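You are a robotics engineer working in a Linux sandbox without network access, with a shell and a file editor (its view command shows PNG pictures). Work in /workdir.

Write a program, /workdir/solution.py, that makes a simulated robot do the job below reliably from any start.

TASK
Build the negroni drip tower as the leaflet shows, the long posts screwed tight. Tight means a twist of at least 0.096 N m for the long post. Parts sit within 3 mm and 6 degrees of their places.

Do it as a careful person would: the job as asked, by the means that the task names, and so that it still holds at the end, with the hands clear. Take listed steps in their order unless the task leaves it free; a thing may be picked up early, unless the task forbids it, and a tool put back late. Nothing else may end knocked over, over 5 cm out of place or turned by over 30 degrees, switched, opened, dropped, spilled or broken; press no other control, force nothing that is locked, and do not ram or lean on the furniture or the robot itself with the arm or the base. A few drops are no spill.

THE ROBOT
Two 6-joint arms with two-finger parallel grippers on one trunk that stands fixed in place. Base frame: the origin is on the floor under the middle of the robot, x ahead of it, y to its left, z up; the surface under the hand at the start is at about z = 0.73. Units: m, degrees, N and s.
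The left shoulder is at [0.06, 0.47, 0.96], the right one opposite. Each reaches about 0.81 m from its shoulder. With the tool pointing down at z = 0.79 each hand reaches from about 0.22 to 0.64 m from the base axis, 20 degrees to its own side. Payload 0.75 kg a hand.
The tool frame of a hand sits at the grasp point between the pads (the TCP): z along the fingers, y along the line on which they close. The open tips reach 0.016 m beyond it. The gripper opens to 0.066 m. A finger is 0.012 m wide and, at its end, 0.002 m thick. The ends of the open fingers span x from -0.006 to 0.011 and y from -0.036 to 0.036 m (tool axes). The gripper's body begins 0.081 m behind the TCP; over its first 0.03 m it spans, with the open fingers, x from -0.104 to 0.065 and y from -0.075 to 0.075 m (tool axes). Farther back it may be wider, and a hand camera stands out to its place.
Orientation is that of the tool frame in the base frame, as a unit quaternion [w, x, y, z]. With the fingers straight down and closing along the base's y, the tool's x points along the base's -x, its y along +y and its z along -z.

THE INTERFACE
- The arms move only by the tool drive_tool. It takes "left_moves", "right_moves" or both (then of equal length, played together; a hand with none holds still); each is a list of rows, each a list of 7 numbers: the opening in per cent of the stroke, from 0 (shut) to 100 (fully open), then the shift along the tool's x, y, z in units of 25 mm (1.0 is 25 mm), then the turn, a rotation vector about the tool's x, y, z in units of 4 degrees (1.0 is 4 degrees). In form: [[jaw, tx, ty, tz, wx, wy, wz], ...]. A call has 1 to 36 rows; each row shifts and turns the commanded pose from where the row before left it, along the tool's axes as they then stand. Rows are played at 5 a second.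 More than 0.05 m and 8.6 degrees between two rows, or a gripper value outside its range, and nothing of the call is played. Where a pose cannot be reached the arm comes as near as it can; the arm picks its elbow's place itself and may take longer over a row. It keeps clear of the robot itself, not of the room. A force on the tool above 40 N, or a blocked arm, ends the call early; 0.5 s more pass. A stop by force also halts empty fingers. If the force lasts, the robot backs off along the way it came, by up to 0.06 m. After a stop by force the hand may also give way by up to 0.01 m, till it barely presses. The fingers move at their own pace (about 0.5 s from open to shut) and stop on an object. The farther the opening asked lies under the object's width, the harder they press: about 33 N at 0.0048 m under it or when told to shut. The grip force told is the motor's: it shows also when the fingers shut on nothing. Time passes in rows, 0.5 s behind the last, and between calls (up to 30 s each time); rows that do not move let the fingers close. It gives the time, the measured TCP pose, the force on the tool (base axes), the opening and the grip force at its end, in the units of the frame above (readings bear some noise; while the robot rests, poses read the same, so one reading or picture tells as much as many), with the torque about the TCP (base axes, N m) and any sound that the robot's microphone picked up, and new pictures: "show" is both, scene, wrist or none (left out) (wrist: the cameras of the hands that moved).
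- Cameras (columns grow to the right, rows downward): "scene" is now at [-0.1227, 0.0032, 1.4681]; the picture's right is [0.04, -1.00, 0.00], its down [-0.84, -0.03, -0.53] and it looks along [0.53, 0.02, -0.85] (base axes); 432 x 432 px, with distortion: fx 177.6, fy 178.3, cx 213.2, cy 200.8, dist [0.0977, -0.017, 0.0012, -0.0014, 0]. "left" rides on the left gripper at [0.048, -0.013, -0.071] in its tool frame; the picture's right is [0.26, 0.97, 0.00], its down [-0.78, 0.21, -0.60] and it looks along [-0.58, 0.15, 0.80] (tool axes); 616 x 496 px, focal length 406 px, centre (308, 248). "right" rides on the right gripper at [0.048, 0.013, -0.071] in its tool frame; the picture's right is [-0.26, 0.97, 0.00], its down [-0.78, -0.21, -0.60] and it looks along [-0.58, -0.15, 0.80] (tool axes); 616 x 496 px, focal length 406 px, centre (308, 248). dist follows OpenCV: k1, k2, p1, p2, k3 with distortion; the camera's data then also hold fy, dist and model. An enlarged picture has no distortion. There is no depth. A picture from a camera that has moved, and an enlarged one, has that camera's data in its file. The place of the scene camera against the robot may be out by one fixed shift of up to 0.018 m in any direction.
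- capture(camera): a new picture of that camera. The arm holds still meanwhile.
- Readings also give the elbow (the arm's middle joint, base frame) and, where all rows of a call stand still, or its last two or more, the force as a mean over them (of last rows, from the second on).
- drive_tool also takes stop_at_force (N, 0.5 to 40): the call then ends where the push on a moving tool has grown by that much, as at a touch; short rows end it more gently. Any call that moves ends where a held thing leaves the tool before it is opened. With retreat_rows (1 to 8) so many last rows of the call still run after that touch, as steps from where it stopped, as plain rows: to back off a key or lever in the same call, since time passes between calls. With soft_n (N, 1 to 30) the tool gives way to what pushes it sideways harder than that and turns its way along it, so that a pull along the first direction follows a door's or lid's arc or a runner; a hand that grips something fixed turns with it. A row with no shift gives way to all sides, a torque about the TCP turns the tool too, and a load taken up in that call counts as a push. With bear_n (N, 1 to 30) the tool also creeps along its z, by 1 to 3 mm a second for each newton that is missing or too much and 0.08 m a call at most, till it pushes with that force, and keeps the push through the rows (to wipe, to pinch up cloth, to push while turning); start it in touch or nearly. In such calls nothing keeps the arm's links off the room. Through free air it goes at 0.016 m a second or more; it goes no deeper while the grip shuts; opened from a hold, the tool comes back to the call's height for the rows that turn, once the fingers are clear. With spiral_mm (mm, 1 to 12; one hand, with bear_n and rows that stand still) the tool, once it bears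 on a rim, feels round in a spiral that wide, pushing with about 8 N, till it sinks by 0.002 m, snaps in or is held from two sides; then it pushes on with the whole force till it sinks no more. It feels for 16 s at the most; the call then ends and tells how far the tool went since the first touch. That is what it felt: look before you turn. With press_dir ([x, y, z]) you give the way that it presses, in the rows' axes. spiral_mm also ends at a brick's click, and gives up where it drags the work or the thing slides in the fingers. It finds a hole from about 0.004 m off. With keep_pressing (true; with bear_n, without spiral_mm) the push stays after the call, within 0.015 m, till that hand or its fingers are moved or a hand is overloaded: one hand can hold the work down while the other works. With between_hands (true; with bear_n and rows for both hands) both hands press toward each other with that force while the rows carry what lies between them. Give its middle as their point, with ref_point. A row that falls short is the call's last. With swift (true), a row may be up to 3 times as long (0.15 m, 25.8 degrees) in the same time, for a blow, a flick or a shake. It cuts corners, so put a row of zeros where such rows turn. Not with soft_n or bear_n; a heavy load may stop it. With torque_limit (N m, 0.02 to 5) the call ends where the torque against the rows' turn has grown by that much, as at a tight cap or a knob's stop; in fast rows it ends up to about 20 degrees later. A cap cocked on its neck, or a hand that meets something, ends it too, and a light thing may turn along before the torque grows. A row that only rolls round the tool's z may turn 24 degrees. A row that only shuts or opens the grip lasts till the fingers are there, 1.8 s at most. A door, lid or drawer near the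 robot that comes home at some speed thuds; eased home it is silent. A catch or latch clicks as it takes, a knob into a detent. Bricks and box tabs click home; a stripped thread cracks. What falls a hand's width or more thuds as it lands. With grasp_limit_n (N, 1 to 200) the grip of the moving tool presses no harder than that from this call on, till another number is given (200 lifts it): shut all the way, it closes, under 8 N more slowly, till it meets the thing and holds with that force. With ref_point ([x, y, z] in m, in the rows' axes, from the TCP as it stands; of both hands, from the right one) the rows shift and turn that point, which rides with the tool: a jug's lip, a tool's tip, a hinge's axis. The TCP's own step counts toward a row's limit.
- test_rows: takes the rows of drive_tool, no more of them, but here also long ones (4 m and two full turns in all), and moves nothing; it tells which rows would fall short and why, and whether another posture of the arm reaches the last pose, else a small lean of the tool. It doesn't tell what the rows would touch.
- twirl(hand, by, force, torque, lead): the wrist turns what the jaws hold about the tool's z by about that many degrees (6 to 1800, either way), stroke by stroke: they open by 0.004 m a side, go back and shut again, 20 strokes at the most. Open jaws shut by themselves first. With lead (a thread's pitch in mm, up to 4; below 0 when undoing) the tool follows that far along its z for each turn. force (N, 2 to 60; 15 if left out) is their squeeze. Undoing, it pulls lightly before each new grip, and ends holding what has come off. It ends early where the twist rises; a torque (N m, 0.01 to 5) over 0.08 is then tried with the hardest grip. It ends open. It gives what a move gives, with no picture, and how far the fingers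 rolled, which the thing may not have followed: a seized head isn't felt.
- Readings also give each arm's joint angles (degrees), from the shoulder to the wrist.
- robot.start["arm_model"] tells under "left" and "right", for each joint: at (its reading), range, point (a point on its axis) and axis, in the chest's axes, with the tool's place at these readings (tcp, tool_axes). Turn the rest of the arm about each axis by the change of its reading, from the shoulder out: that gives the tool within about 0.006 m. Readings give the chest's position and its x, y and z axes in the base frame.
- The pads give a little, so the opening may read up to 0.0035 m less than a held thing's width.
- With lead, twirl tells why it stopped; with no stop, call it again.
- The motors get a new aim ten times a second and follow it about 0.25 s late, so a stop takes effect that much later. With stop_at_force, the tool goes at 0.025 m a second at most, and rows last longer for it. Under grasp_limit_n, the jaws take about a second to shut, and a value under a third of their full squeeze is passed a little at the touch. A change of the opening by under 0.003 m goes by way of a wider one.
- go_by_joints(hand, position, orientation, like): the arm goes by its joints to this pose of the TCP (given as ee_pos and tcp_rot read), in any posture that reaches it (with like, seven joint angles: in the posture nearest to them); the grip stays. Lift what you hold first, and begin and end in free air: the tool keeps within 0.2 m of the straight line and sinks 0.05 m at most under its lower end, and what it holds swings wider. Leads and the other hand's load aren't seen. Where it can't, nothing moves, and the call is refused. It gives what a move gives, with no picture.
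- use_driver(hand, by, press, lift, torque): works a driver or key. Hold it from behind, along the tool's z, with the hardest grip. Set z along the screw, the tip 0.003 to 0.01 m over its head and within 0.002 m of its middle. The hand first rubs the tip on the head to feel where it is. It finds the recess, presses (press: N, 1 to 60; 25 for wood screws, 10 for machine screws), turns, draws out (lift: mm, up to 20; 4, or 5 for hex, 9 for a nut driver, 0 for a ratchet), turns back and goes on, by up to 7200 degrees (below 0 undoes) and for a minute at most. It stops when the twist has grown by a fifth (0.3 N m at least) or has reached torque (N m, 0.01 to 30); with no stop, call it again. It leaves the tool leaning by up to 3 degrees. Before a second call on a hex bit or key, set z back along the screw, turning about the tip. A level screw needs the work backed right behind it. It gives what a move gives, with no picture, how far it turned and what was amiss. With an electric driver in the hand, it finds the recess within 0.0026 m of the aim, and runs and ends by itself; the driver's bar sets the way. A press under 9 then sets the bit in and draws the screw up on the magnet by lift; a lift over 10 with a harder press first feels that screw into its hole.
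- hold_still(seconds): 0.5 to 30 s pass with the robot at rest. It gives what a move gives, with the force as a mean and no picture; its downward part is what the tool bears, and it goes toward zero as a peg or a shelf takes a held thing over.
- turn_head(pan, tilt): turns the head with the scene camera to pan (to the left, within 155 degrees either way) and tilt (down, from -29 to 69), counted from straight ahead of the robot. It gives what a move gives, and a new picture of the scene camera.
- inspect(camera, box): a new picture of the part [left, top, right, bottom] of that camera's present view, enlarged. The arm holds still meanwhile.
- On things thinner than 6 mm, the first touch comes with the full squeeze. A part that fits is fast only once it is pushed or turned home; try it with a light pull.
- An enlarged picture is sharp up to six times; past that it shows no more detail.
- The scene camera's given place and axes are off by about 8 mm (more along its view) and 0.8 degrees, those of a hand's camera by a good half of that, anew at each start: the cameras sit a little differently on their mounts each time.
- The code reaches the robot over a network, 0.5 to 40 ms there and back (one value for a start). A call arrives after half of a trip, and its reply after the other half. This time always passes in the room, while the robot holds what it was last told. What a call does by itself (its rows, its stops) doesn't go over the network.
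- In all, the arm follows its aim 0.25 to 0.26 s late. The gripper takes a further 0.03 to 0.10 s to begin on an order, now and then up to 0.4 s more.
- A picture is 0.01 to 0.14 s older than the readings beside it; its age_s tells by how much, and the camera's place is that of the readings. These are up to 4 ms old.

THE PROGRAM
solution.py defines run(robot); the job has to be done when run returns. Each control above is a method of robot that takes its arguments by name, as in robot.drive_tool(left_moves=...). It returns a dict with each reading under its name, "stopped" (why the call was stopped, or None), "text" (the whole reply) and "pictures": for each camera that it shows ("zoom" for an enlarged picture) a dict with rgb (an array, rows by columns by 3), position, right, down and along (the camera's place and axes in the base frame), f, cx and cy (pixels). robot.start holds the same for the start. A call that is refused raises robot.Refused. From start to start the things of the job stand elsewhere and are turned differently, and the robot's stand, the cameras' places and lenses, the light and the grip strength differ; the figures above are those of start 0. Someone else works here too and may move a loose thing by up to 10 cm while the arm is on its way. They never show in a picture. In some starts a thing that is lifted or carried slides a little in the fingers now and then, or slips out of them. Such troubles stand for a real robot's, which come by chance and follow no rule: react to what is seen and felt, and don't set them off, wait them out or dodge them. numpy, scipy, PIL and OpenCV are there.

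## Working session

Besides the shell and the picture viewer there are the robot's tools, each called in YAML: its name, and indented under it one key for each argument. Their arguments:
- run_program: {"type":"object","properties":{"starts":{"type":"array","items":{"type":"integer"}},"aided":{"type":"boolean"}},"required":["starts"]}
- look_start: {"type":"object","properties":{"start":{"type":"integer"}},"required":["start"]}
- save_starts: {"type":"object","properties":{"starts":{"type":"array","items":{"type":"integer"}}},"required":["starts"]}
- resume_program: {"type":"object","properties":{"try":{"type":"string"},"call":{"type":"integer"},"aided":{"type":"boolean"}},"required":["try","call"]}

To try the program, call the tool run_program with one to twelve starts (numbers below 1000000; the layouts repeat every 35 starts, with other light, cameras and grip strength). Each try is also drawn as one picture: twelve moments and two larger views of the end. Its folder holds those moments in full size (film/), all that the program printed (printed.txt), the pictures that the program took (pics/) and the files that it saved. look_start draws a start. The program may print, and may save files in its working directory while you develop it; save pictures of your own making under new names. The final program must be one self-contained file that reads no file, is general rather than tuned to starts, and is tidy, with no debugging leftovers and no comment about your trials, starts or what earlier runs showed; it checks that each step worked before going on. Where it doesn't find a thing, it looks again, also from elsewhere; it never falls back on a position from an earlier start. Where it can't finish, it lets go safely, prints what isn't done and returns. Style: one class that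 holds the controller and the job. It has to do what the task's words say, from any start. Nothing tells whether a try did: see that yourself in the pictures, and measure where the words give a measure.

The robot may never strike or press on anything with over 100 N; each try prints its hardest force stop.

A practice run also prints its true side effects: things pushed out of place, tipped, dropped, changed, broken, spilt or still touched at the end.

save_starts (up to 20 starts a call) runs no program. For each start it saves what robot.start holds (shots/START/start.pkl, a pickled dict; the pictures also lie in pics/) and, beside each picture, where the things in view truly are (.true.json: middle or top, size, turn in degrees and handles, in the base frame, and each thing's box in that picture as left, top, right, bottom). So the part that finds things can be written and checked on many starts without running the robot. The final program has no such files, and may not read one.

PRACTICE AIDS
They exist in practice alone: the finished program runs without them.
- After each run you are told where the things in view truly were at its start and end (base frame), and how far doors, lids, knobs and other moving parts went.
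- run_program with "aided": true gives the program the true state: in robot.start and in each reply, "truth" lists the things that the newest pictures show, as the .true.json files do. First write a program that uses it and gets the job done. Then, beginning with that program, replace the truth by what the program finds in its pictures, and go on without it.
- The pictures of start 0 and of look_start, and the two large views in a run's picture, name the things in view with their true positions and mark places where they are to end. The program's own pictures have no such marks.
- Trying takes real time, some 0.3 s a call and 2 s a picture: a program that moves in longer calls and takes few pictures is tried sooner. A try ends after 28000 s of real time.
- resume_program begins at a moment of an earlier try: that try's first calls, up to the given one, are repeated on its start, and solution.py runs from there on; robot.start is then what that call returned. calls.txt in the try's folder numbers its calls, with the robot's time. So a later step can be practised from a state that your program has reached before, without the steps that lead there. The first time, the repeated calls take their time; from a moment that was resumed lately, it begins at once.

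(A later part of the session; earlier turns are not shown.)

```bash
cd /workdir && cat src/a_geometry.py
```

```text
"""Builds the negroni drip tower.

Lengths are in millimetres and angles in radians unless a name says otherwise.
Poses are 4 x 4 matrices. One Kalman filter holds the errors of the arms and
cameras together with the poses of all things; it is fed by fitting the outlines
of the known shapes to the pictures.
"""
import itertools
from copy import copy
from types import SimpleNamespace as Record

import cv2
import numpy as np
from scipy.linalg import block_diag
from scipy.spatial import ConvexHull
from scipy.spatial.transform import Rotation

DEG = np.pi / 180
TABLE = 730.0
SIDE = {"left": -1, "right": 1}
OTHER = {"left": "right", "right": "left"}
UP = np.array([0.0, 0.0, 1.0])
WORKSPACE = np.array([*itertools.product((190, 820), (-690, 560), (TABLE, TABLE + 60)), (880, 0, TABLE + 280)])
EDGE, BRIGHT_LINE, DARK_LINE = range(3)
LINE_WIDTH, CLOSE_UP, TILE = 1.5, 2.3, 0.22
BACK, LIFT, HOVER = 58.0, 36.0, 22.0
IN_HAND = [0.3 * DEG, 1.0 * DEG, 0.3 * DEG, 0.8, 0.25, 0.8]
SLID = [0.6 * DEG, 11 * DEG, 0.6 * DEG, 3.0, 0.3, 3.5]
CREPT, PUSHED = [0, 0, 0.3 * DEG, 0.5, 0.5, 0], [0, 0, 3 * DEG, 7, 7, 0]
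JITTER = [0.06 * DEG] * 3 + [0.2] * 3
MODEL_ERROR = [0.1 * DEG] * 3 + [0.12] * 3


# ---------------------------------------------------------------- geometry

def pose(rotation=np.eye(3), position=(0, 0, 0)):
    result = np.eye(4)
    result[:3, :3], result[:3, 3] = rotation, position
    return result


def shift(x=0.0, y=0.0, z=0.0):
    return pose(position=(x, y, z))


def turn(axis, angle):
    """A rotation about the x, y or z axis (0, 1, 2)."""
    i, j = (axis + 1) % 3, (axis + 2) % 3
    result = np.eye(4)
    result[i, i] = result[j, j] = np.cos(angle)
    result[j, i] = np.sin(angle)
    result[i, j] = -result[j, i]
    return result


def nudge(vector):
    """The pose given by a rotation vector and a shift."""
    return pose(cv2.Rodrigues(np.asarray(vector[:3], float))[0], vector[3:])


def inverse(frame):
    return pose(frame[:3, :3].T, -frame[:3, :3].T @ frame[:3, 3])


def apply(frame, points):
    return np.asarray(points) @ frame[:3, :3].T + frame[:3, 3]


def adjoint(frame):
    """Turns a small nudge in this frame's axes into a twist of the world."""
    rotation, (x, y, z) = frame[:3, :3], frame[:3, 3]
    result = np.zeros((6, 6))
    result[:3, :3] = result[3:, 3:] = rotation
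    result[3:, :3] = np.array([[0, -z, y], [z, 0, -x], [-y, x, 0]]) @ rotation
    return result


def rotation_between(a, b):
    """The rotation vector, in world axes, that takes pose a to pose b."""
    return Rotation.from_matrix(b[:3, :3] @ a[:3, :3].T).as_rotvec()


def between(a, b, part):
    step = Rotation.from_rotvec(rotation_between(a, b) * part).as_matrix()
    return pose(step @ a[:3, :3], a[:3, 3] + part * (b[:3, 3] - a[:3, 3]))


def norm(vectors):
    return np.linalg.norm(vectors, axis=-1)


def unit(vectors):
    return vectors / np.maximum(norm(vectors), 1e-9)[..., None]


def wrap(angle, period=2 * np.pi):
    return (angle + period / 2) % period - period / 2


def yaw_of(frame):
    return np.arctan2(frame[1, 0], frame[0, 0])


def tilt_of(frame):
    return np.arccos(np.clip(frame[2, 2], -1, 1))


def cloud(points):
    """Points with the ball that holds them."""
    centre = (points.min(0) + points.max(0)) / 2
    return Record(points=points, centre=centre, radius=norm(points - centre).max())


def hull(points):
    """A convex body: its corners, their ball and its bounding planes."""
    points = np.array(points, float)
    outside = ConvexHull(points)
    body = cloud(points[outside.vertices])
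    body.planes = np.unique(outside.equations.round(4), axis=0)
    return body


def surround(clouds):
    return Record(clouds=clouds, centres=np.array([c.centre for c in clouds]), radii=np.array([c.radius for c in clouds]))


def body_gaps(body, frame, around):
    """Distances from a convex body at this pose to the clouds near it; the first is the least."""
    near = norm(around.centres - apply(frame, body.centre)) < around.radii + body.radius + 60
    normals = body.planes[:, :3] @ frame[:3, :3].T
    limits = (body.planes[:, 3] - normals @ frame[:3, 3])[:, None]
    return sorted((normals @ around.clouds[n].points.T + limits).max(0).min() for n in np.flatnonzero(near)) or [99.0]


def cuboid(xs, ys, zs):
    return hull(list(itertools.product(xs, ys, zs)))


# ---------------------------------------------------------------- the arms

REACH = 199.7
SHOULDER = {hand: shift(60, -470 * side, 960) for hand, side in SIDE.items()}
JOINT_LOW = np.array([-100, -95, 24, -115, 14, -168]) * DEG
JOINT_HIGH = np.array([100, 68, 165, 115, 120, 168]) * DEG
PARKED = np.array([-5, -21, 114, 0, 87, 0]) * DEG
LEVERS = np.array([520, 520, 400, 150, 210, 100])
OPEN = 66.0
PAD_X, PAD_TIP = 3.5, 16.0
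FINGERS = [hull([(x, side * y, z) for z, xs, ys in ((16, (-2, 9), (0, 2)), (-35, (-22, 23), (3, 24.5)),
                                                    (-50, (-27, 28), (5, 28)), (-72, (-19, 20), (7, 29)))
                 for x in xs for y in ys]) for side in (-1, 1)]
HAND = [hull([(x, y, z) for z, xs in ((-71, (-19, 20)), (-81, (-30, 30)), (-114, (-30, 30))) for x in xs for y in (-76, 76)]),
        cuboid((-104, -30), (-25, 25), (-140, -79)), cuboid((30, 63), (-28, 28), (-100, -66)),
        cuboid((-32, 32), (-38, 38), (-215, -114))]
FOREARM = cuboid((-32, 32), (-42, 42), (-25, 325))
UPPER_ARM = cuboid((-35, 90), (-50, 50), (0, 335))
PLATE_FRONT, PLATE_TOP = 180.0, 835.0
PLATE = cuboid((-100, PLATE_FRONT), (-600, 600), (790, PLATE_TOP))
CAMERA_ON_HAND = {hand: turn(2, side * 14.85 * DEG) @ shift(49.7, 0, -71) @ turn(1, -36.64 * DEG) @ turn(2, np.pi / 2)
                  for hand, side in SIDE.items()}


def links(hand, q):
    """The frames behind each of the six joints; the last is the tool's."""
    side = SIDE[hand]
    steps = (SHOULDER[hand] @ turn(2, side * q[0]), turn(1, q[1]), shift(60, 0, 300) @ turn(1, q[2]),
             shift(z=300) @ turn(2, side * q[3]), turn(1, q[4]), shift(z=REACH) @ turn(2, side * q[5]))
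    return list(itertools.accumulate(steps, np.matmul))


def joints_for(hand, tool):
    """Joint angles, elbow up, that come as near to this tool pose as the arm's length allows."""
    side = SIDE[hand]
    wrist = tool[:3, 3] - REACH * tool[:3, 2] - SHOULDER[hand][:3, 3]
    upper, lower, crank = np.hypot(60, 300), 300.0, np.arctan2(60, 300)
    bend = np.arccos(np.clip((wrist @ wrist - upper ** 2 - lower ** 2) / (2 * upper * lower), -1, 1))
    bearing = np.arctan2(wrist[1], wrist[0])
    line = np.arctan2(np.hypot(wrist[0], wrist[1]), wrist[2])
    shoulder = line - np.arctan2(lower * np.sin(bend), upper + lower * np.cos(bend)) - crank
    rest = (turn(2, bearing) @ turn(1, shoulder + bend + crank)).T @ tool
    return np.array([side * bearing, shoulder, bend + crank, side * np.arctan2(rest[1, 2], rest[0, 2]),
                     np.arccos(np.clip(rest[2, 2], -1, 1)), side * np.arctan2(rest[2, 1], -rest[2, 0])])


def from_shoulder(hand, points):
    """The level distance and the bearing of points from an arm's shoulder."""
    x, y, _ = (points - SHOULDER[hand][:3, 3]).T
    return np.hypot(x, y), np.arctan2(y, x)


def joint_lag(q):
    """How far each joint comes to rest from its command after moving down (first row) or up."""
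    reach = 306 * np.sin(q[1] + 0.2) + 300 * np.sin(q[1] + q[2]) + 50 * np.sin(q[1] + q[2] + q[4])
    return np.array([[0.12, 0.0043 * reach - 0.15, 0.95, 0.24, 0.3, 0.08],
                     [-0.13, 0.0006 * reach - 0.03, 0.03, -0.2, -0.24, -0.1]]) * DEG


def joint_room(q):
    """How far the nearest joint is from the end of its usable range."""
    return min((q - JOINT_LOW).min(), (JOINT_HIGH - q).min())


def opening_for(width):
    return min(width + 15, OPEN)


# ---------------------------------------------------------------- shapes

GRID = 0.25


def turned(profile, creases=(), bands=(), rims=(), shoulder=(), frame=np.eye(4)):
    """A solid of revolution with its visible circles (radius, height).

    Glass has painted bands, rims that show from afar as dark lines on the near side or all round,
    and perhaps a shoulder whose contour shows from above.
    """
    profile = np.array(profile, float)
    radius, height = profile.max(0)
    section = np.vstack([profile, profile[::-1] * (-1, 1)])
    filled = np.zeros((int((height + 16) / GRID), int((radius + 16) / GRID)), np.uint8)
    cv2.fillPoly(filled, [np.round((section + 8) / GRID).astype(np.int32)], 1)
    field = (cv2.distanceTransform(1 - filled, cv2.DIST_L2, 3) - cv2.distanceTransform(filled, cv2.DIST_L2, 3)) * GRID
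    return Record(round=True, profile=profile, creases=creases, bands=bands, rims=rims, shoulder=shoulder,
                  field=field, frame=frame)


def board(length, width, height, holes=(), frame=np.eye(4)):
    """A box lying along x, with holes (x, radius, chamfer) along its middle line."""
    return Record(round=False, size=np.array([length, width, height], float), holes=holes, bands=(), frame=frame)


def ring(radius, height, step, x=0.0):
    angles = np.linspace(0, 2 * np.pi, max(10, int(2 * np.pi * radius / step)), endpoint=False)
    cos, sin = np.cos(angles), np.sin(angles)
    return np.c_[x + radius * cos, radius * sin, 0 * cos + height], np.c_[-sin, cos, 0 * cos]


def stroke(start, end, step):
    start, end = np.array(start, float), np.array(end, float)
    count = max(1, int(norm(end - start) / step))
    parts = (np.arange(count)[:, None] + 0.5) / count
    return start + parts * (end - start), np.tile(unit(end - start), (count, 1))


def turned_edges(piece, eye, step, close):
    """Yields points, tangents and the look of the piece's edges, as seen from the eye."""
    profile, glass = piece.profile, bool(piece.bands)
    normals = unit(np.diff(profile, axis=0)[:, ::-1] * (1, -1))
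    distance, bearing = np.hypot(eye[0], eye[1]), np.arctan2(eye[1], eye[0])

    def facing(normal, points):
        outward = unit(points * (1, 1, 0))
        return ((normal[0] * outward + normal[1] * UP) * unit(eye - points)).sum(1)

    def near_side(radius, height, whole=False):
        points, tangents = ring(radius, height, step)
        near = (facing((1, 0), points) > 0) | whole
        return points[near], tangents[near]

    side_on = eye[2] - profile[:, 1].max() / 2 < 0.45 * distance
    end_on = distance - profile[:, 0].max() < 0.24 * (eye[2] - 30)
    for radius, height in () if end_on and piece.shoulder else piece.bands:
        for depth in (0, 2) if close else (1.0 if side_on else 0.5,):
            yield *near_side(radius, height - depth), EDGE if close else BRIGHT_LINE
    for radius, height, whole in piece.rims if not close else ():
        yield *near_side(radius, height, whole and not side_on), DARK_LINE
    for radius, height in piece.creases if close or not glass else ():
        yield *ring(radius, height, step), EDGE
    for k, ((r0, z0), (r1, z1), normal) in enumerate(zip(profile, profile[1:], normals)):
        if r0 > 0 and not glass and (r0, z0) not in piece.creases or end_on and (r0, z0) in piece.shoulder:
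            points, tangents = ring(r0, z0, step)
            outline = facing(normals[k - 1], points) * facing(normal, points) < 0
            yield points[outline], tangents[outline], EDGE
        if normal[0] > 0.3 and z1 - z0 > 2.5 and (not glass or side_on or close and z1 > 25):
            cosine = (r0 - normal[1] / normal[0] * (eye[2] - z0)) / max(distance, 1e-6)
            spacing = step * (1.5 if glass and not side_on else 0.7)
            for angle in bearing + np.arccos(cosine) * np.array([-1, 1]) if abs(cosine) < 1 else ():
                cos, sin = np.cos(angle), np.sin(angle)
                yield *stroke((r0 * cos, r0 * sin, z0), (r1 * cos, r1 * sin, z1), spacing), EDGE


def board_edges(piece, eye, step, close):
    length, width, height = piece.size
    corners = np.array([(1, 1), (-1, 1), (-1, -1), (1, -1)]) * (length / 2, width / 2)
    seen = [eye[1] > width / 2, eye[0] < -length / 2, eye[1] < -width / 2, eye[0] > length / 2]
    for k in range(4):
        a, b = corners[k], corners[(k + 1) % 4]
        yield *stroke((*a, height), (*b, height), step * min(1, 1.5 * norm(b - a) / length)), EDGE
        if seen[k]:
            yield *stroke((*a, 0), (*b, 0), 2 * step), EDGE
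        if seen[k] != seen[k - 1]:
            yield *stroke((*a, 0), (*a, height), step), EDGE
    for x, radius, chamfer in piece.holes if eye[2] > height else ():
        yield *ring(radius + chamfer, height, step * (1.6 if radius > 15 else 0.5 if close else 0.7), x), EDGE


def distance_to(piece, points):
    """Signed distance from points (in the piece's frame) to the piece; only small values are exact."""
    if piece.round:
        rows, columns = piece.field.shape
        row = np.clip((points[..., 2] + 8) / GRID + 0.5, 0, rows - 1).astype(int)
        column = np.minimum((np.hypot(points[..., 0], points[..., 1]) + 8) / GRID + 0.5, columns - 1).astype(int)
        return piece.field[row, column]
    result = (np.abs(points - (0, 0, piece.size[2] / 2)) - piece.size / 2).max(-1)
    for x, radius, _ in piece.holes:
        result = np.maximum(result, radius - np.hypot(points[..., 0] - x, points[..., 1]))
    return result


def skin(piece, step=5.0):
    """Points spread over the piece's outside."""
    if piece.round:
        top = int(piece.profile[:, 1].argmax()) + 2
        outer = piece.profile[:top]
        levels = [a + t * (b - a) for a, b in zip(outer, outer[1:])
                  for t in np.linspace(0, 1, int(norm(b - a) / step) + 1, endpoint=False)] + [outer[-1]]
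        points = np.vstack([ring(radius, height, step)[0] for radius, height in levels])
    else:
        spacing = step * (1.4 if piece.size.max() < 260 else 3)
        axes = [np.linspace(0, 1, int(size / spacing) + 2) for size in piece.size]
        grid = np.array(list(itertools.product(*axes)))
        points = (grid[((grid == 0) | (grid == 1)).any(1)] - (0.5, 0.5, 0)) * piece.size
    return apply(piece.frame, points)


def leanings(profile):
    """The tilts at which a turned thing can lie: those of the long edges of its section's hull."""
    section = np.vstack([profile, profile * (-1, 1)])
    corners = section[ConvexHull(section).vertices]
    edges = np.roll(corners, -1, axis=0) - corners
    return sorted(np.arctan2(dz, dr) for dr, dz in edges if dz >= 0 and np.hypot(dr, dz) > 12 and (dz > 0 or dr < 0))


def shape(material, *pieces, grips=()):
    """A thing's shape. A grip is (width, lowest height for the fingertips, top of the gripped band)."""
    result, first = cloud(np.vstack([skin(piece) for piece in pieces])), pieces[0]
    result.pieces, result.grips, result.height = pieces, grips, result.points[:, 2].max()
    result.material, result.round, result.glass = material, first.round, material == "glass"
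    result.leanings = leanings(first.profile) if first.round else []
    result.size_error = 0.2 / (grips[0][0] if grips else 2 * result.radius)
    local = apply(inverse(first.frame), result.points)
    face = result.points if first.round else result.points[(local[:, 2] > first.size[2] - 0.1)
                                                           & (distance_to(first, local - UP) < 0)]
    if material == "steel":
        face = np.vstack([ring(radius, result.height - sunk, 4)[0] for radius, sunk in ((24, 0), (9, 7), (4, 7))])
    if material == "paper":
        face = face[face[:, 2] < 60]
    result.level = face[:, 2].mean()
    result.inside = (face + 0.15 * (face.mean(0) - face))[np.random.default_rng(0).permutation(len(face))[:60]]
    result.body = hull(np.vstack([ring(1.05 * r, z, 99)[0] for r, z in first.profile]) if first.round else result.points)
    return result


def resting(form, tilt, yaw):
    """The pose of a thing that rests on the plane z = 0 with its middle over the origin."""
    frame = turn(2, yaw) @ turn(1, -tilt)
    return shift(*-apply(frame, form.centre)[:2], -apply(frame, form.points)[:, 2].min()) @ frame


# Ranges of brightness and of the two colour differences, counted from those of the table.
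MATERIALS = {
    "table": [((-1.2, -0.14, -0.14), (0.5, 0.12, 0.12))],
    "paper": [((0.05, 0.2, -0.1), (1.2, 0.45, 0.14))],
    "china": [((0.35, 0.2, -0.12), (1.5, 0.42, 0.12))],
    "steel": [((-0.25, 0.3, -0.05), (0.55, 0.5, 0.18)), ((-0.35, 0.92, 0.55), (0.4, 1.5, 1.2))],
    "pale wood": [((-0.05, 0.55, 0.38), (0.7, 0.76, 0.7))],
    "dark wood": [((-1.3, 0.68, 0.25), (-0.08, 1.02, 0.7))],
    "brass": [((-1.3, 0.2, 0.65), (0.2, 0.75, 1.7)), ((-1.6, 0.75, 1.0), (0.0, 1.4, 1.9))],
    "copper": [((-1.8, 0.9, 0.55), (-0.3, 2.4, 1.2))],
}

SPAN = 66.0
SHAPES = {
    "base": shape("dark wood", board(200, 120, 26, [(-SPAN, 4.2, 0.6), (0, 28, 0.5), (SPAN, 4.2, 0.6)])),
    "dark shelf": shape("dark wood", board(168, 54, 10, [(-SPAN, 5.5, 0.7), (0, 18, 0.7), (SPAN, 5.5, 0.7)]),
                        grips=[(54, -3, 10)]),
    "pale shelf": shape("pale wood", board(168, 54, 10, [(-SPAN, 5.5, 0.7), (0, 7, 0.7), (SPAN, 5.5, 0.7)]),
                        grips=[(54, -3, 10)]),
    "long post": shape("dark wood", turned(
        [(0, 0), (4, 0), (4, 12), (10.3, 12), (10.3, 124), (5, 124), (5, 147.5), (3, 150), (0, 150)],
        [(10.3, 12), (10.3, 124), (3, 150)]), grips=[(20.6, 88, 124)]),
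    "short post": shape("dark wood", turned(
        [(0, 16), (5, 16), (5, 0), (10.3, 0), (10.3, 76), (5, 76), (5, 95.5), (3, 98), (0, 98)],
        [(10.3, 0), (10.3, 17), (10.3, 76), (3, 98)]), grips=[(20.6, 24, 60)]),
    "finial": shape("brass", turned(
        [(0, 13), (5, 13), (5, 0), (9, 0), (9, 19.5), (6.7, 24), (3, 26), (0, 26)], [(9, 0)]), grips=[(18, 4, 19.5)]),
    "funnel": shape("copper", turned(
        [(0, 0), (8, 0), (8, 16), (15.5, 16), (15.5, 31.5), (15, 32), (12.5, 32), (12.5, 20), (5, 18), (5, 5), (0, 5)],
        [(15.5, 31.5), (12.5, 32), (5, 18)]), grips=[(31, 18, 31.5)]),
    "basket": shape("steel", turned(
        [(0, 0), (20, 0), (20, 27), (23.7, 27), (23.7, 36.5), (23.2, 37), (17.5, 37), (16, 35.5), (16, 28), (0, 28)],
        [(23.7, 36.5), (17.5, 37)]), grips=[(47.4, 29.5, 36.5)]),
    "spreader": shape("china", turned(
        [(0, 0), (15.5, 0), (15.5, 6), (23.5, 6), (23.5, 14), (22.5, 15), (0, 15)], [(23.5, 14)]), grips=[(47, 8, 14)]),
    "valve": shape("brass", turned(
        [(0, 0), (6.5, 0), (6.5, 20), (14.7, 20), (14.7, 42.3), (14, 43), (12.5, 43), (10.5, 41), (10.5, 30), (0, 30)],
        [(14.7, 42.3), (10.5, 41)]), turned(
        [(0, 0), (2, 0), (2, 7), (4.3, 7), (4.3, 10.3), (0, 10.3)], [(4.3, 10.3)],
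        frame=shift(14.5, 0, 24) @ turn(1, np.pi / 2)), grips=[(29.4, 30, 42)]),
    "lid": shape("dark wood", turned(
        [(0, 0), (23.5, 0), (23.5, 6), (27.7, 6), (27.7, 11), (26.7, 12), (7, 12), (7, 24.5), (5.5, 26), (0, 26)],
        [(27.7, 11), (7, 12), (7, 24.5)]), grips=[(14, 14.5, 24.5)]),
    "flask": shape("glass", turned(
        [(0, 0), (27, 0), (27, 40), (24, 48), (12, 56), (12, 66), (9, 66), (0, 60)], [(12, 66), (9.5, 66)],
        [(27.2, 17.6), (27.2, 27.6), (27.2, 37.6)], [(10.5, 66, True)], [(27, 0), (27, 40), (24, 48)]),
        grips=[(54, 16, 40), (24, 57, 66)]),
    "chamber": shape("glass", turned(
        [(0, 0), (17.5, 0), (17.5, 21), (24, 21), (24, 57), (21, 57), (21, 22), (0, 22)], [(24, 57), (21, 57)],
        [(24.2, 34.5), (24.2, 46.5)], [(22.5, 57, True), (23.5, 23, False), (17, 23, True)]), grips=[(48, 33, 57)]),
    "reservoir": shape("glass", turned(
        [(0, 0), (10, 0), (10, 13), (27, 24), (27, 61), (24, 61), (24, 25), (0, 15)], [(27, 61), (24, 61)],
        [(27.2, 34.5), (27.2, 43.5), (27.2, 52.5)], [(25.5, 61, True), (26.5, 25, False)]), grips=[(54, 34, 61)]),
    "rack": shape("pale wood", board(230, 60, 22)),
    "long block": shape("pale wood", board(240, 70, 28, [(-85, 8.5, 0), (-10, 18, 0), (75, 10.5, 0)])),
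    "small block": shape("pale wood", board(60, 60, 28, [(0, 8, 0)])),
    "shelf rest": shape("pale wood", *(board(14, 168, 14, frame=shift(x)) for x in (-40, 40)), board(66, 14, 8)),
    "leaflet": shape("paper", board(424, 304, 4, frame=turn(0, 60 * DEG) @ shift(y=152))),
}

# The leaflet's steps: each part with its seat on the base (x, z), and how deep it goes in.
SEATS = {"long post 1": (-SPAN, 20, 6), "long post 2": (SPAN, 20, 6), "flask": (0, 20, 6), "funnel": (0, 70, 16),
         "dark shelf": (0, 138, 26), "chamber": (0, 127, 21), "basket": (0, 157, 27), "spreader": (0, 188, 6),
         "short post 1": (-SPAN, 148, 16), "short post 2": (SPAN, 148, 16), "pale shelf": (0, 224, 22),
         "finial 1": (-SPAN, 234, 12), "finial 2": (SPAN, 234, 12), "valve": (0, 215, 19), "reservoir": (0, 244, 13),
         "lid": (0, 297.5, 7)}
SCREWED_HOME, RAIL, RECESS = 14.0, 14.0, 20.0
STROKE, SNUG, TIGHT = 300 * DEG, 0.1, 0.14
AWKWARD, MOST_TROUBLES = 15.0, 14
SHELVES = ("dark shelf", "pale shelf")
RACKED = {"long post 1": (-90, 10), "long post 2": (-30, 10), "short post 1": (30, 22), "short post 2": (90, 22)}
SHAPES["full rack"] = shape("pale wood", *SHAPES["rack"].pieces, *(
    Record(**vars(SHAPES[name[:-2]].pieces[0]) | {"frame": shift(x, 0, z)}) for name, (x, z) in RACKED.items()))
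FIXTURES = ("leaflet", "rack", "shelf rest", "long block", "small block")
TIPPY, ON_VALVE = ("reservoir", "valve", "funnel"), ("reservoir", "lid")
```

```bash
cd /workdir && cat src/b_sight.py
```

```text
# ---------------------------------------------------------------- pictures

def project(view, camera, points):
    local = (points - camera[:3, 3]) @ camera[:3, :3]
    return local[..., :2] / np.maximum(local[..., 2:], 1.0) * view.f + view.centre


def colours(rgb):
    """Logarithmic brightness, two colour differences and the blue channel, lightly smoothed."""
    log = cv2.GaussianBlur(np.log(rgb.astype(np.float32) + 12), (0, 0), 0.8)
    red, green, blue = cv2.split(log)
    return cv2.merge([(red + green + blue) / 3, 1.8 * (red - green), 1.2 * ((red + green) / 2 - blue), blue])


def sample(image, pixels, mode=cv2.INTER_LINEAR):
    pixels = pixels.astype(np.float32)
    return cv2.remap(image, pixels[..., 0], pixels[..., 1], mode, borderMode=cv2.BORDER_REPLICATE)


def edge_maps(image, scale, looks):
    """For each look and each of eight directions, how clearly such an edge or line crosses each pixel."""
    dx, dy = (cv2.Sobel(image[..., :3], cv2.CV_32F, *order, scale=0.25) for order in ((1, 0), (0, 1)))
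    xx, xy, yy = (dx * dx).sum(2), (dx * dy).sum(2), (dy * dy).sum(2)
    blue, reach = cv2.GaussianBlur(image[..., 3], (0, 0), 0.5), LINE_WIDTH * scale / 2 + 1.6
    maps = []
    for look in range(looks):
        planes = []
        for angle in np.arange(8) * np.pi / 8:
            cos, sin = np.cos(angle), np.sin(angle)
            if look == EDGE:
                planes.append(np.sqrt(np.maximum(xx * cos * cos + 2 * xy * cos * sin + yy * sin * sin, 0)))
            else:
                line = blue if look == BRIGHT_LINE else -blue
                sides = [cv2.warpAffine(line, np.float32([[1, 0, way * cos], [0, 1, way * sin]]), line.shape[::-1],
                                        borderMode=cv2.BORDER_REPLICATE) for way in (-reach, reach)]
                planes.append(line - np.maximum(*sides))
        maps += [np.maximum(planes[k] - 0.7 * np.maximum(planes[k - 4], 0), 0) for k in range(8)]
    return [(m * m / (m * m + 0.07 ** 2)).astype(np.float32) for m in maps]


def spread(maps, radius):
    """The maps widened by a radius in pixels, less their local mean so that clutter does not score."""
    result = []
    for plane in maps:
        if radius >= 2:
            plane = cv2.dilate(cv2.blur(plane, (2, 2)), np.ones((int(radius) + 1,) * 2, np.uint8))
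        size = int(6 * radius + 7) | 1
        result.append(cv2.GaussianBlur(plane, (0, 0), 0.6 * radius) - 0.8 * cv2.blur(plane, (size, size)))
    return np.array(result)


def map_index(normals, looks):
    return np.round(np.arctan2(normals[:, 1], normals[:, 0]) / (np.pi / 8)).astype(int) % 8 + 8 * looks


def find_edges(image, pixels, normals, looks, scale, window):
    """For each outline point: the offset along its normal of the likeliest edge, and that edge's strength."""
    flank = int(round(LINE_WIDTH * min(scale, CLOSE_UP) + 3.2))
    offsets = np.arange(-2 * window - flank, 2 * window + flank + 1) / 2
    along = normals[:, ::-1] * (1, -1)
    line = pixels[:, None] + offsets[:, None] * normals[:, None]
    profile = sum(sample(image, line + way * along[:, None]) for way in (-1.4, 0, 1.4)) / 3
    slope = norm(profile[:, flank + 2:2 - flank, :3] - profile[:, flank - 2:-2 - flank, :3])
    blue = cv2.GaussianBlur(profile[..., 3], (7, 1), 1.0) * np.where(looks == DARK_LINE, -1, 1)[:, None]
    ridge = blue[:, flank:-flank] - np.maximum(blue[:, :-2 * flank], blue[:, 2 * flank:])
    noise = np.percentile(slope, 25, axis=1, keepdims=True)
    strength = np.where(looks[:, None] == EDGE, slope, ridge) - np.minimum(noise, 1.5 * np.median(noise)) + 0.012
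    offsets = offsets[flank:-flank]
    peaks = (strength[:, 1:-1] >= strength[:, :-2]) & (strength[:, 1:-1] >= strength[:, 2:])
    merit = peaks * np.minimum(strength[:, 1:-1], 0.25) * np.exp(-(offsets[1:-1] / window) ** 2)
    row, best = np.arange(len(pixels)), merit.argmax(1) + 1
    before, top, after = (strength[row, best + k] for k in (-1, 0, 1))
    fine = np.clip(0.5 * (before - after) / np.minimum(before - 2 * top + after, -1e-6), -1, 1)
    return offsets[best] + fine / 2, top * peaks[row, best - 1]


def behind(body, eye, points, margin):
    """Whether the sight lines from the eye to the points (in the body's frame) pass through the convex body."""
    start = body.planes[:, :3] @ eye + body.planes[:, 3] - margin
    rate = (points - eye) @ body.planes[:, :3].T
    crossing = -start / np.where(np.abs(rate) < 1e-9, 1e-9, rate)
    enter = np.where(rate < 0, crossing, 0).max(1)
    leave = np.where(rate >= 0, crossing, 1).min(1)
    return enter < leave


def material_maps(image):
    """For each material, how well each pixel's colour suits it."""
    pixels = image[::4, ::4, :3].reshape(-1, 3)
    pixels = pixels[pixels[:, 0] > np.percentile(pixels[:, 0], 90) - 1.0]
    greenest = np.median(pixels[pixels[:, 1] <= np.percentile(pixels[:, 1], 15)], axis=0)
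    colour = image[..., :3] - np.median(pixels[norm((pixels - greenest)[:, 1:]) < 0.12], axis=0)
    maps = {name: np.max([np.clip(1 - np.maximum(np.float32(low) - colour, colour - np.float32(high)).max(2) / 0.08, 0, 1)
                          for low, high in ranges], axis=0) for name, ranges in MATERIALS.items()}
    blue = image[..., 3]
    lines = blue - cv2.morphologyEx(blue, cv2.MORPH_OPEN, np.ones((5, 5), np.uint8))
    colourless = (colour[..., 1] < 0.55) & (colour[..., 2] < 0.35)
    maps["glass"] = cv2.dilate(np.clip(lines / 0.05 - 1, 0, 1) * colourless, np.ones((5, 5), np.uint8))
    return maps


class Failure(Exception):
    """A step could not be done."""


class TowerBuilder:
    """Holds the estimate of the world, the arm controller and the job."""

    def __init__(self, robot):
        self.robot = robot
        self.random = np.random.default_rng(0)
        self.mean, self.covariance = np.zeros(0), np.zeros((0, 0))
        self.things, self.arms = {}, {}
        self.scene = Record(mount=self.new_state([1.0 * DEG] * 3 + [11.0] * 3), given=np.eye(4))
        for hand in SIDE:
            self.arms[hand] = Record(
                offsets=self.new_state(np.array([1.2, 0.5, 0.4, 3.8, 2.0, 3.0]) * DEG),
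                stand=self.new_state([0.4 * DEG, 0.4 * DEG, 0, 4.0, 4.0, 2.5]),
                mount=self.new_state([0.35 * DEG] * 3 + [3.5, 3.5, 6.0]), jitter=self.new_state(JITTER),
                exact=False, held=None, width=0.0, jaw=OPEN, bias=np.zeros((2, 6)), way=np.zeros(6, int))
        for name in ("base", *FIXTURES, *SEATS):
            kind = "full rack" if name == "rack" else name.rstrip(" 12")
            self.things[name] = Record(kind=kind, shape=SHAPES[kind], index=self.new_state(np.zeros(6)),
                                       frame=np.eye(4), parent=None, lost=True, hints=[], tight=False, reseated=0)
        self.table_rays = self.site = self.label_side = None
        self.calibrated = False
        self.take(robot.start)
        for arm in self.arms.values():
            arm.command = arm.read

    # ------------------------------------------------------------ the estimate

    def new_state(self, deviations):
        """Adds unknowns to the filter and gives their indices."""
        index = np.arange(len(self.mean), len(self.mean) + len(deviations))
        self.mean = np.pad(self.mean, (0, len(index)))
        self.covariance = np.pad(self.covariance, (0, len(index)))
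        self.forget(index, deviations)
        return index

    def forget(self, index, deviations):
        self.mean[index] = self.covariance[index, :] = self.covariance[:, index] = 0
        self.covariance[index, index] = np.square(deviations)

    def fade(self, index, deviations, kept):
        """Keeps only a part of what is known of these unknowns."""
        self.mean[index] *= kept
        self.covariance[index, :] *= kept
        self.covariance[:, index] *= kept
        self.covariance[index, index] += (1 - kept ** 2) * np.square(deviations)

    def put(self, name, frame, deviations, parent=None, pivot=None):
        """Starts a thing afresh at a pose within its parent: the world (None), a hand or another thing.

        The deviations are turns about the pivot and shifts, both in the parent's axes.
        """
        thing = self.things[name]
        thing.frame, thing.parent, thing.lost = frame, parent, False
        self.forget(thing.index, np.zeros(6))
        self.doubt(name, deviations, pivot)

    def doubt(self, name, deviations, pivot=None):
        """Adds to the uncertainty of a thing's pose."""
        thing = self.things[name]
        pivot = apply(thing.frame, thing.shape.centre) if pivot is None else pivot
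        ways = adjoint(inverse(thing.frame) @ shift(*pivot)) * deviations
        self.covariance[np.ix_(thing.index, thing.index)] += ways @ ways.T

    def saved(self):
        return self.mean.copy(), self.covariance.copy(), {name: copy(thing) for name, thing in self.things.items()}

    def restore(self, state):
        self.mean, self.covariance = state[0].copy(), state[1].copy()
        for name, thing in state[2].items():
            vars(self.things[name]).update(vars(thing))

    def locate(self, name):
        """The true pose of a hand's tool or of a thing, and how it twists with the unknowns."""
        change = np.zeros((6, len(self.mean)))
        if name is None:
            return np.eye(4), change
        if name in SIDE:
            return self.locate_tool(name, self.arms[name].q)
        thing = self.things[name]
        parent, change = self.locate(thing.parent)
        change[:, thing.index] = adjoint(parent @ thing.frame)
        return parent @ thing.frame @ nudge(self.mean[thing.index]), change

    def stand_error(self, hand):
        """The small motion by which a whole arm sits off its given place."""
        return SHOULDER[hand] @ nudge(self.mean[self.arms[hand].stand]) @ inverse(SHOULDER[hand])

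    def locate_tool(self, hand, q):
        arm, side, stand = self.arms[hand], SIDE[hand], self.stand_error(hand)
        frames = [stand @ frame for frame in links(hand, q + self.mean[arm.offsets])]
        change = np.zeros((6, len(self.mean)))
        for index, frame, axis in zip(arm.offsets, frames, (2, 1, 1, 2, 1, 2)):
            change[:, index] = adjoint(frame)[:, axis] * (side if axis == 2 else 1)
        change[:, arm.stand] = adjoint(SHOULDER[hand])
        change[:, arm.jitter] = adjoint(frames[-1])
        return frames[-1] @ nudge(self.mean[arm.jitter]), change

    def where(self, name):
        return self.locate(name)[0]

    def locate_camera(self, camera, q=None):
        if camera == "scene":
            nominal, change, index = self.scene.given, self.locate(None)[1], self.scene.mount
        else:
            tool, change = self.locate_tool(camera, self.arms[camera].q if q is None else q)
            nominal, index = tool @ CAMERA_ON_HAND[camera], self.arms[camera].mount
        change[:, index] = adjoint(nominal)
        return nominal @ nudge(self.mean[index]), change

    def take(self, reply):
        """Takes over the readings of a reply, and gives views of its pictures."""
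        for hand, arm in self.arms.items():
            if hand + "_ee_pos" in reply:
                rotation = Rotation.from_quat(np.roll(reply[hand + "_tcp_rot"], -1)).as_matrix()
                arm.read = pose(rotation, 1000 * np.array(reply[hand + "_ee_pos"]))
                arm.q = joints_for(hand, arm.read)
                arm.gap, arm.squeeze = 1000 * reply[hand + "_finger_gap"], reply[hand + "_finger_force"]
                arm.force, arm.torque = np.array(reply[hand + "_force"]), np.array(reply[hand + "_torque"])
        return {camera: self.view_of(camera, picture) for camera, picture in reply.get("pictures", {}).items()
                if camera != "zoom"}

    def view_of(self, camera, picture):
        axes = Rotation.from_matrix(np.array([picture[key] for key in ("right", "down", "along")]).T).as_matrix()
        if camera == "scene":
            self.scene.given = pose(axes, 1000 * np.array(picture["position"]))
        else:
            arm = self.arms[camera]
            arm.read = pose(axes @ CAMERA_ON_HAND[camera][:3, :3].T, arm.read[:3, 3])
            arm.q = joints_for(camera, arm.read)
        return Record(camera=camera, rgb=picture["rgb"], image=colours(picture["rgb"]), f=picture["f"],
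                      centre=np.array([picture["cx"], picture["cy"]]) - 0.5)

    # ------------------------------------------------------------ fitting shapes to pictures

    def bodies(self, hand, q=None, gap=None):
        """The convex bodies of an arm with their frames: fingers, hand, forearm, upper arm."""
        arm = self.arms[hand]
        q, gap = arm.q if q is None else q, arm.gap if gap is None else gap
        stand = self.stand_error(hand)
        frames = [stand @ frame for frame in links(hand, q + self.mean[arm.offsets])]
        tool = frames[-1]
        return ([(finger, tool @ shift(y=side * gap / 2)) for finger, side in zip(FINGERS, (-1, 1))]
                + [(body, tool) for body in HAND] + [(FOREARM, frames[3] @ shift(z=-300)), (UPPER_ARM, frames[1])])

    def screened(self, eye, points, name):
        """Which points of a thing lie behind the thing itself, and which behind other things."""
        by_itself, by_others = np.zeros(len(points), bool), behind(PLATE, eye, points, 3.0)
        rays = unit(eye - points)
        for other, thing in self.things.items():
            if thing.shape.glass or thing.lost and other != name:
                continue
            frame, result = self.where(other), by_itself if other == name else by_others
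            offset = apply(frame, thing.shape.centre) - points
            nearest = (offset * rays).sum(1)
            radius = thing.shape.radius + 1
            close = ~result & (nearest > -radius) & (norm(offset - nearest[:, None] * rays) < radius)
            if close.any():
                first = np.maximum(nearest[close] - radius, 0.9 if other == name else 3.0)
                depths = first[:, None] + np.linspace(0, 1, 56) ** 1.3 * (nearest[close] + radius - first)[:, None]
                probes = points[close, None] + depths[..., None] * rays[close, None]
                for piece in thing.shape.pieces:
                    inside = distance_to(piece, apply(inverse(frame @ piece.frame), probes)).min(1)
                    result[close] |= inside < (-0.4 if other == name else 0.4)
        return by_itself, by_others

    def hidden(self, view, eye, points, name):
        """The same, with the arms among the other things."""
        by_itself, by_others = self.screened(eye, points, name)
        for hand in SIDE:
            own = hand == view.camera
            for body, frame in self.bodies(hand)[:2 if own else None]:
                back = inverse(frame)
                by_others |= behind(body, apply(back, eye), apply(back, points), 1.0 if own else 3.0)
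        return by_itself, by_others

    def in_view(self, view, name):
        shape = self.things[name].shape
        camera = self.locate_camera(view.camera)[0]
        local = apply(inverse(camera) @ self.where(name), shape.points[::7])
        pixels = project(view, np.eye(4), local)
        return ((pixels > 0) & (pixels < view.image.shape[1::-1]) & (local[:, 2:] > 20)).all(1).sum() > 2

    def outline(self, view, name, occlusion=True):
        """Points on the visible edges of a thing, in its own frame, with their tangents."""
        thing, camera = self.things[name], self.locate_camera(view.camera)[0]
        frame, eye = self.where(name), camera[:3, 3]
        scale = view.f / norm(apply(frame, thing.shape.centre) - eye)
        step = max(3.0 / scale, thing.shape.radius / 28, 1.2)
        parts = []
        for piece in thing.shape.pieces:
            edges = turned_edges if piece.round else board_edges
            for points, tangents, look in edges(piece, apply(inverse(frame @ piece.frame), eye), step, scale > CLOSE_UP):
                parts.append(np.c_[apply(piece.frame, points), tangents @ piece.frame[:3, :3].T,
                                   np.full(len(points), look)])
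        parts, share = np.vstack(parts), 1.0
        if occlusion:
            world = apply(frame, parts[:, :3])
            pixels = project(view, camera, world)
            keep = (pixels > 3).all(1) & (pixels < np.array(view.image.shape[1::-1]) - 4).all(1)
            by_itself, by_others = self.hidden(view, eye, world, name)
            keep &= ((world - eye) @ camera[:3, 2] > 20) & ~by_itself & ~by_others
            parts, share = parts[keep], keep.sum() / max((~by_itself).sum(), 1)
        return Record(name=name, points=parts[:, :3], tangents=parts[:, 3:6], looks=parts[:, 6].astype(int),
                      scale=scale, share=share)

    def trace(self, view, outline):
        """An outline's pixels and normals, their motion with a nudge of the thing, and that nudge's unknowns."""
        camera, camera_change = self.locate_camera(view.camera)
        frame, change = self.locate(outline.name)
        relative = inverse(camera) @ frame
        local = apply(relative, outline.points)
        lens = np.zeros((len(local), 2, 3))
        lens[:, 0, 0] = lens[:, 1, 1] = 1
        lens[:, :, 2] = -local[:, :2] / local[:, 2:]
        lens = lens * (view.f / local[:, 2])[:, None, None] @ relative[:3, :3]
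        tangents = unit(np.einsum("nij,nj->ni", lens, outline.tangents))
        arms = outline.points - self.things[outline.name].shape.centre
        motion = np.concatenate([np.cross(arms[:, None], lens), lens], axis=2)
        centre = frame @ shift(*self.things[outline.name].shape.centre)
        return Record(pixels=local[:, :2] / local[:, 2:] * view.f + view.centre, normals=tangents[:, ::-1] * (1, -1),
                      motion=motion, change=adjoint(inverse(centre)) @ (change - camera_change),
                      eye=apply(inverse(centre), camera[:3, 3]))

    def search(self, view, outlines, most):
        """Moves the estimate, within its uncertainty and so many pixels, to where the outlines best meet the picture's edges."""
        traces = [self.trace(view, outline) for outline in outlines]
        change = np.vstack([trace.change for trace in traces])
        variances, ways = np.linalg.eigh(change @ self.covariance @ change.T)
        ways = ways[:, variances > 1e-12] / np.sqrt(variances[variances > 1e-12])
        states = self.covariance @ change.T @ ways
        stride = 1 + sum(len(outline.points) for outline in outlines) // 400
        moves = np.vstack([trace.motion @ (trace.change @ states) for trace in traces])[::stride]
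        pixels = np.vstack([trace.pixels for trace in traces])[::stride]
        planes = np.concatenate([map_index(trace.normals, outline.looks)
                                 for trace, outline in zip(traces, outlines)])[::stride]
        _, sizes, axes = np.linalg.svd(moves.reshape(-1, moves.shape[2]) / np.sqrt(len(moves)), full_matrices=False)
        if sizes[0] < 0.7:
            return
        axes, sizes = axes[sizes > 0.3], sizes[sizes > 0.3]
        axes, sizes = axes * np.minimum(most / sizes, 1)[:, None], np.minimum(sizes, most)
        moves, states = (moves @ axes.T).astype(np.float32), states @ axes.T
        margin = 3.5 * norm(sizes) + 20
        low = np.maximum(pixels.min(0) - margin, 0).astype(int)
        high = np.minimum(pixels.max(0) + margin, view.image.shape[1::-1]).astype(int)
        maps = edge_maps(view.image[low[1]:high[1], low[0]:high[0]], min(outlines[0].scale, CLOSE_UP), planes.max() // 8 + 1)
        radius = 2.0 ** np.clip(np.round(np.log2(sizes[0] / 5)), 0, 3)
        guesses = self.random.normal(size=(int(np.clip(400 * sizes[0], 1000, 9000)), len(sizes))) * 1.25
        guesses[0] = 0
        while radius >= 1:
            field = np.pad(spread(maps, radius), ((0, 0), (1, 1), (1, 1)))
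            for reach in (1.0, 0.6, 0.35):
                at = (pixels - low + 1.5).astype(np.float32) + np.tensordot(guesses.astype(np.float32), moves, (1, 2))
                at = np.clip(at, 0, high - low + 1).astype(np.int32)
                scores = field[planes, at[..., 1], at[..., 0]].mean(1) - 0.003 * (guesses ** 2).sum(1)
                best = guesses[np.argsort(-scores)[:int(20 * radius)]]
                steps = self.random.normal(size=(900, len(sizes))) * np.minimum(reach * radius * 1.3 / sizes, 0.7)
                guesses = np.vstack([best, best[self.random.integers(len(best), size=900)] + steps])
            radius /= 2
        self.mean = self.mean + states @ best[0]

    def refine(self, view, outlines, prior, window):
        """One step of the filter from the edges near the outlines. Gives the covariance and each one's support."""
        changes, weights, pulls, support = [], [], [], {}
        for outline in outlines:
            trace = self.trace(view, outline)
            offsets, strength = find_edges(view.image, trace.pixels, trace.normals, outline.looks,
                                           outline.scale, window + int(outline.scale / 3))
            tolerance = max(0.3 * window, 0.25 * outline.scale)
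            weight = np.clip((strength - 0.025) / 0.05, 0, 1) / (1 + (offsets / tolerance) ** 2) ** 2
            support[outline.name] = np.mean((strength > 0.04) & (np.abs(offsets) < max(1.1, 0.45 * outline.scale)))
            weight *= min(1.0, 80 / len(weight)) / max(0.6, 0.2 * outline.scale) ** 2
            rows = np.einsum("ni,nij->nj", trace.normals, trace.motion)
            information = rows.T @ (rows * weight[:, None])
            depth_error = np.r_[0, 0, 0, trace.eye * self.things[outline.name].shape.size_error]
            floor = np.linalg.inv(np.eye(6) + information @ (np.diag(np.square(MODEL_ERROR)) + np.outer(depth_error, depth_error)))
            changes.append(trace.change)
            weights.append(floor @ information)
            pulls.append(floor @ rows.T @ (weight * offsets))
        change, weight = np.vstack(changes), block_diag(*weights)
        gain = self.covariance @ change.T @ np.linalg.inv(np.eye(len(change))
                                                          + weight @ change @ self.covariance @ change.T)
        self.mean = prior + gain @ (np.concatenate(pulls) + weight @ change @ (self.mean - prior))
        covariance = self.covariance - gain @ weight @ change @ self.covariance
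        return (covariance + covariance.T) / 2, support

    def observe(self, view, names, least=0.42, most=99.0):
        """Fits things to a view together. Gives their support: None where too little of them can be seen."""
        prior = self.mean.copy()

        def outlines_of(names):
            outlines = (self.outline(view, name) for name in names if self.in_view(view, name))
            return [outline for outline in outlines if len(outline.points) >= 22]

        outlines = outlines_of(names)
        result = dict.fromkeys(names)
        if outlines:
            self.search(view, outlines, most)
            outlines = outlines_of(names)
        while outlines:
            for window in (3, 3, 2, 2):
                covariance, support = self.refine(view, outlines, prior, window)
            result.update(support)
            if min(support.values()) >= least:
                self.covariance = covariance
                return result
            outlines = [outline for outline in outlines if support[outline.name] >= least]
        self.mean = prior
        return result
```

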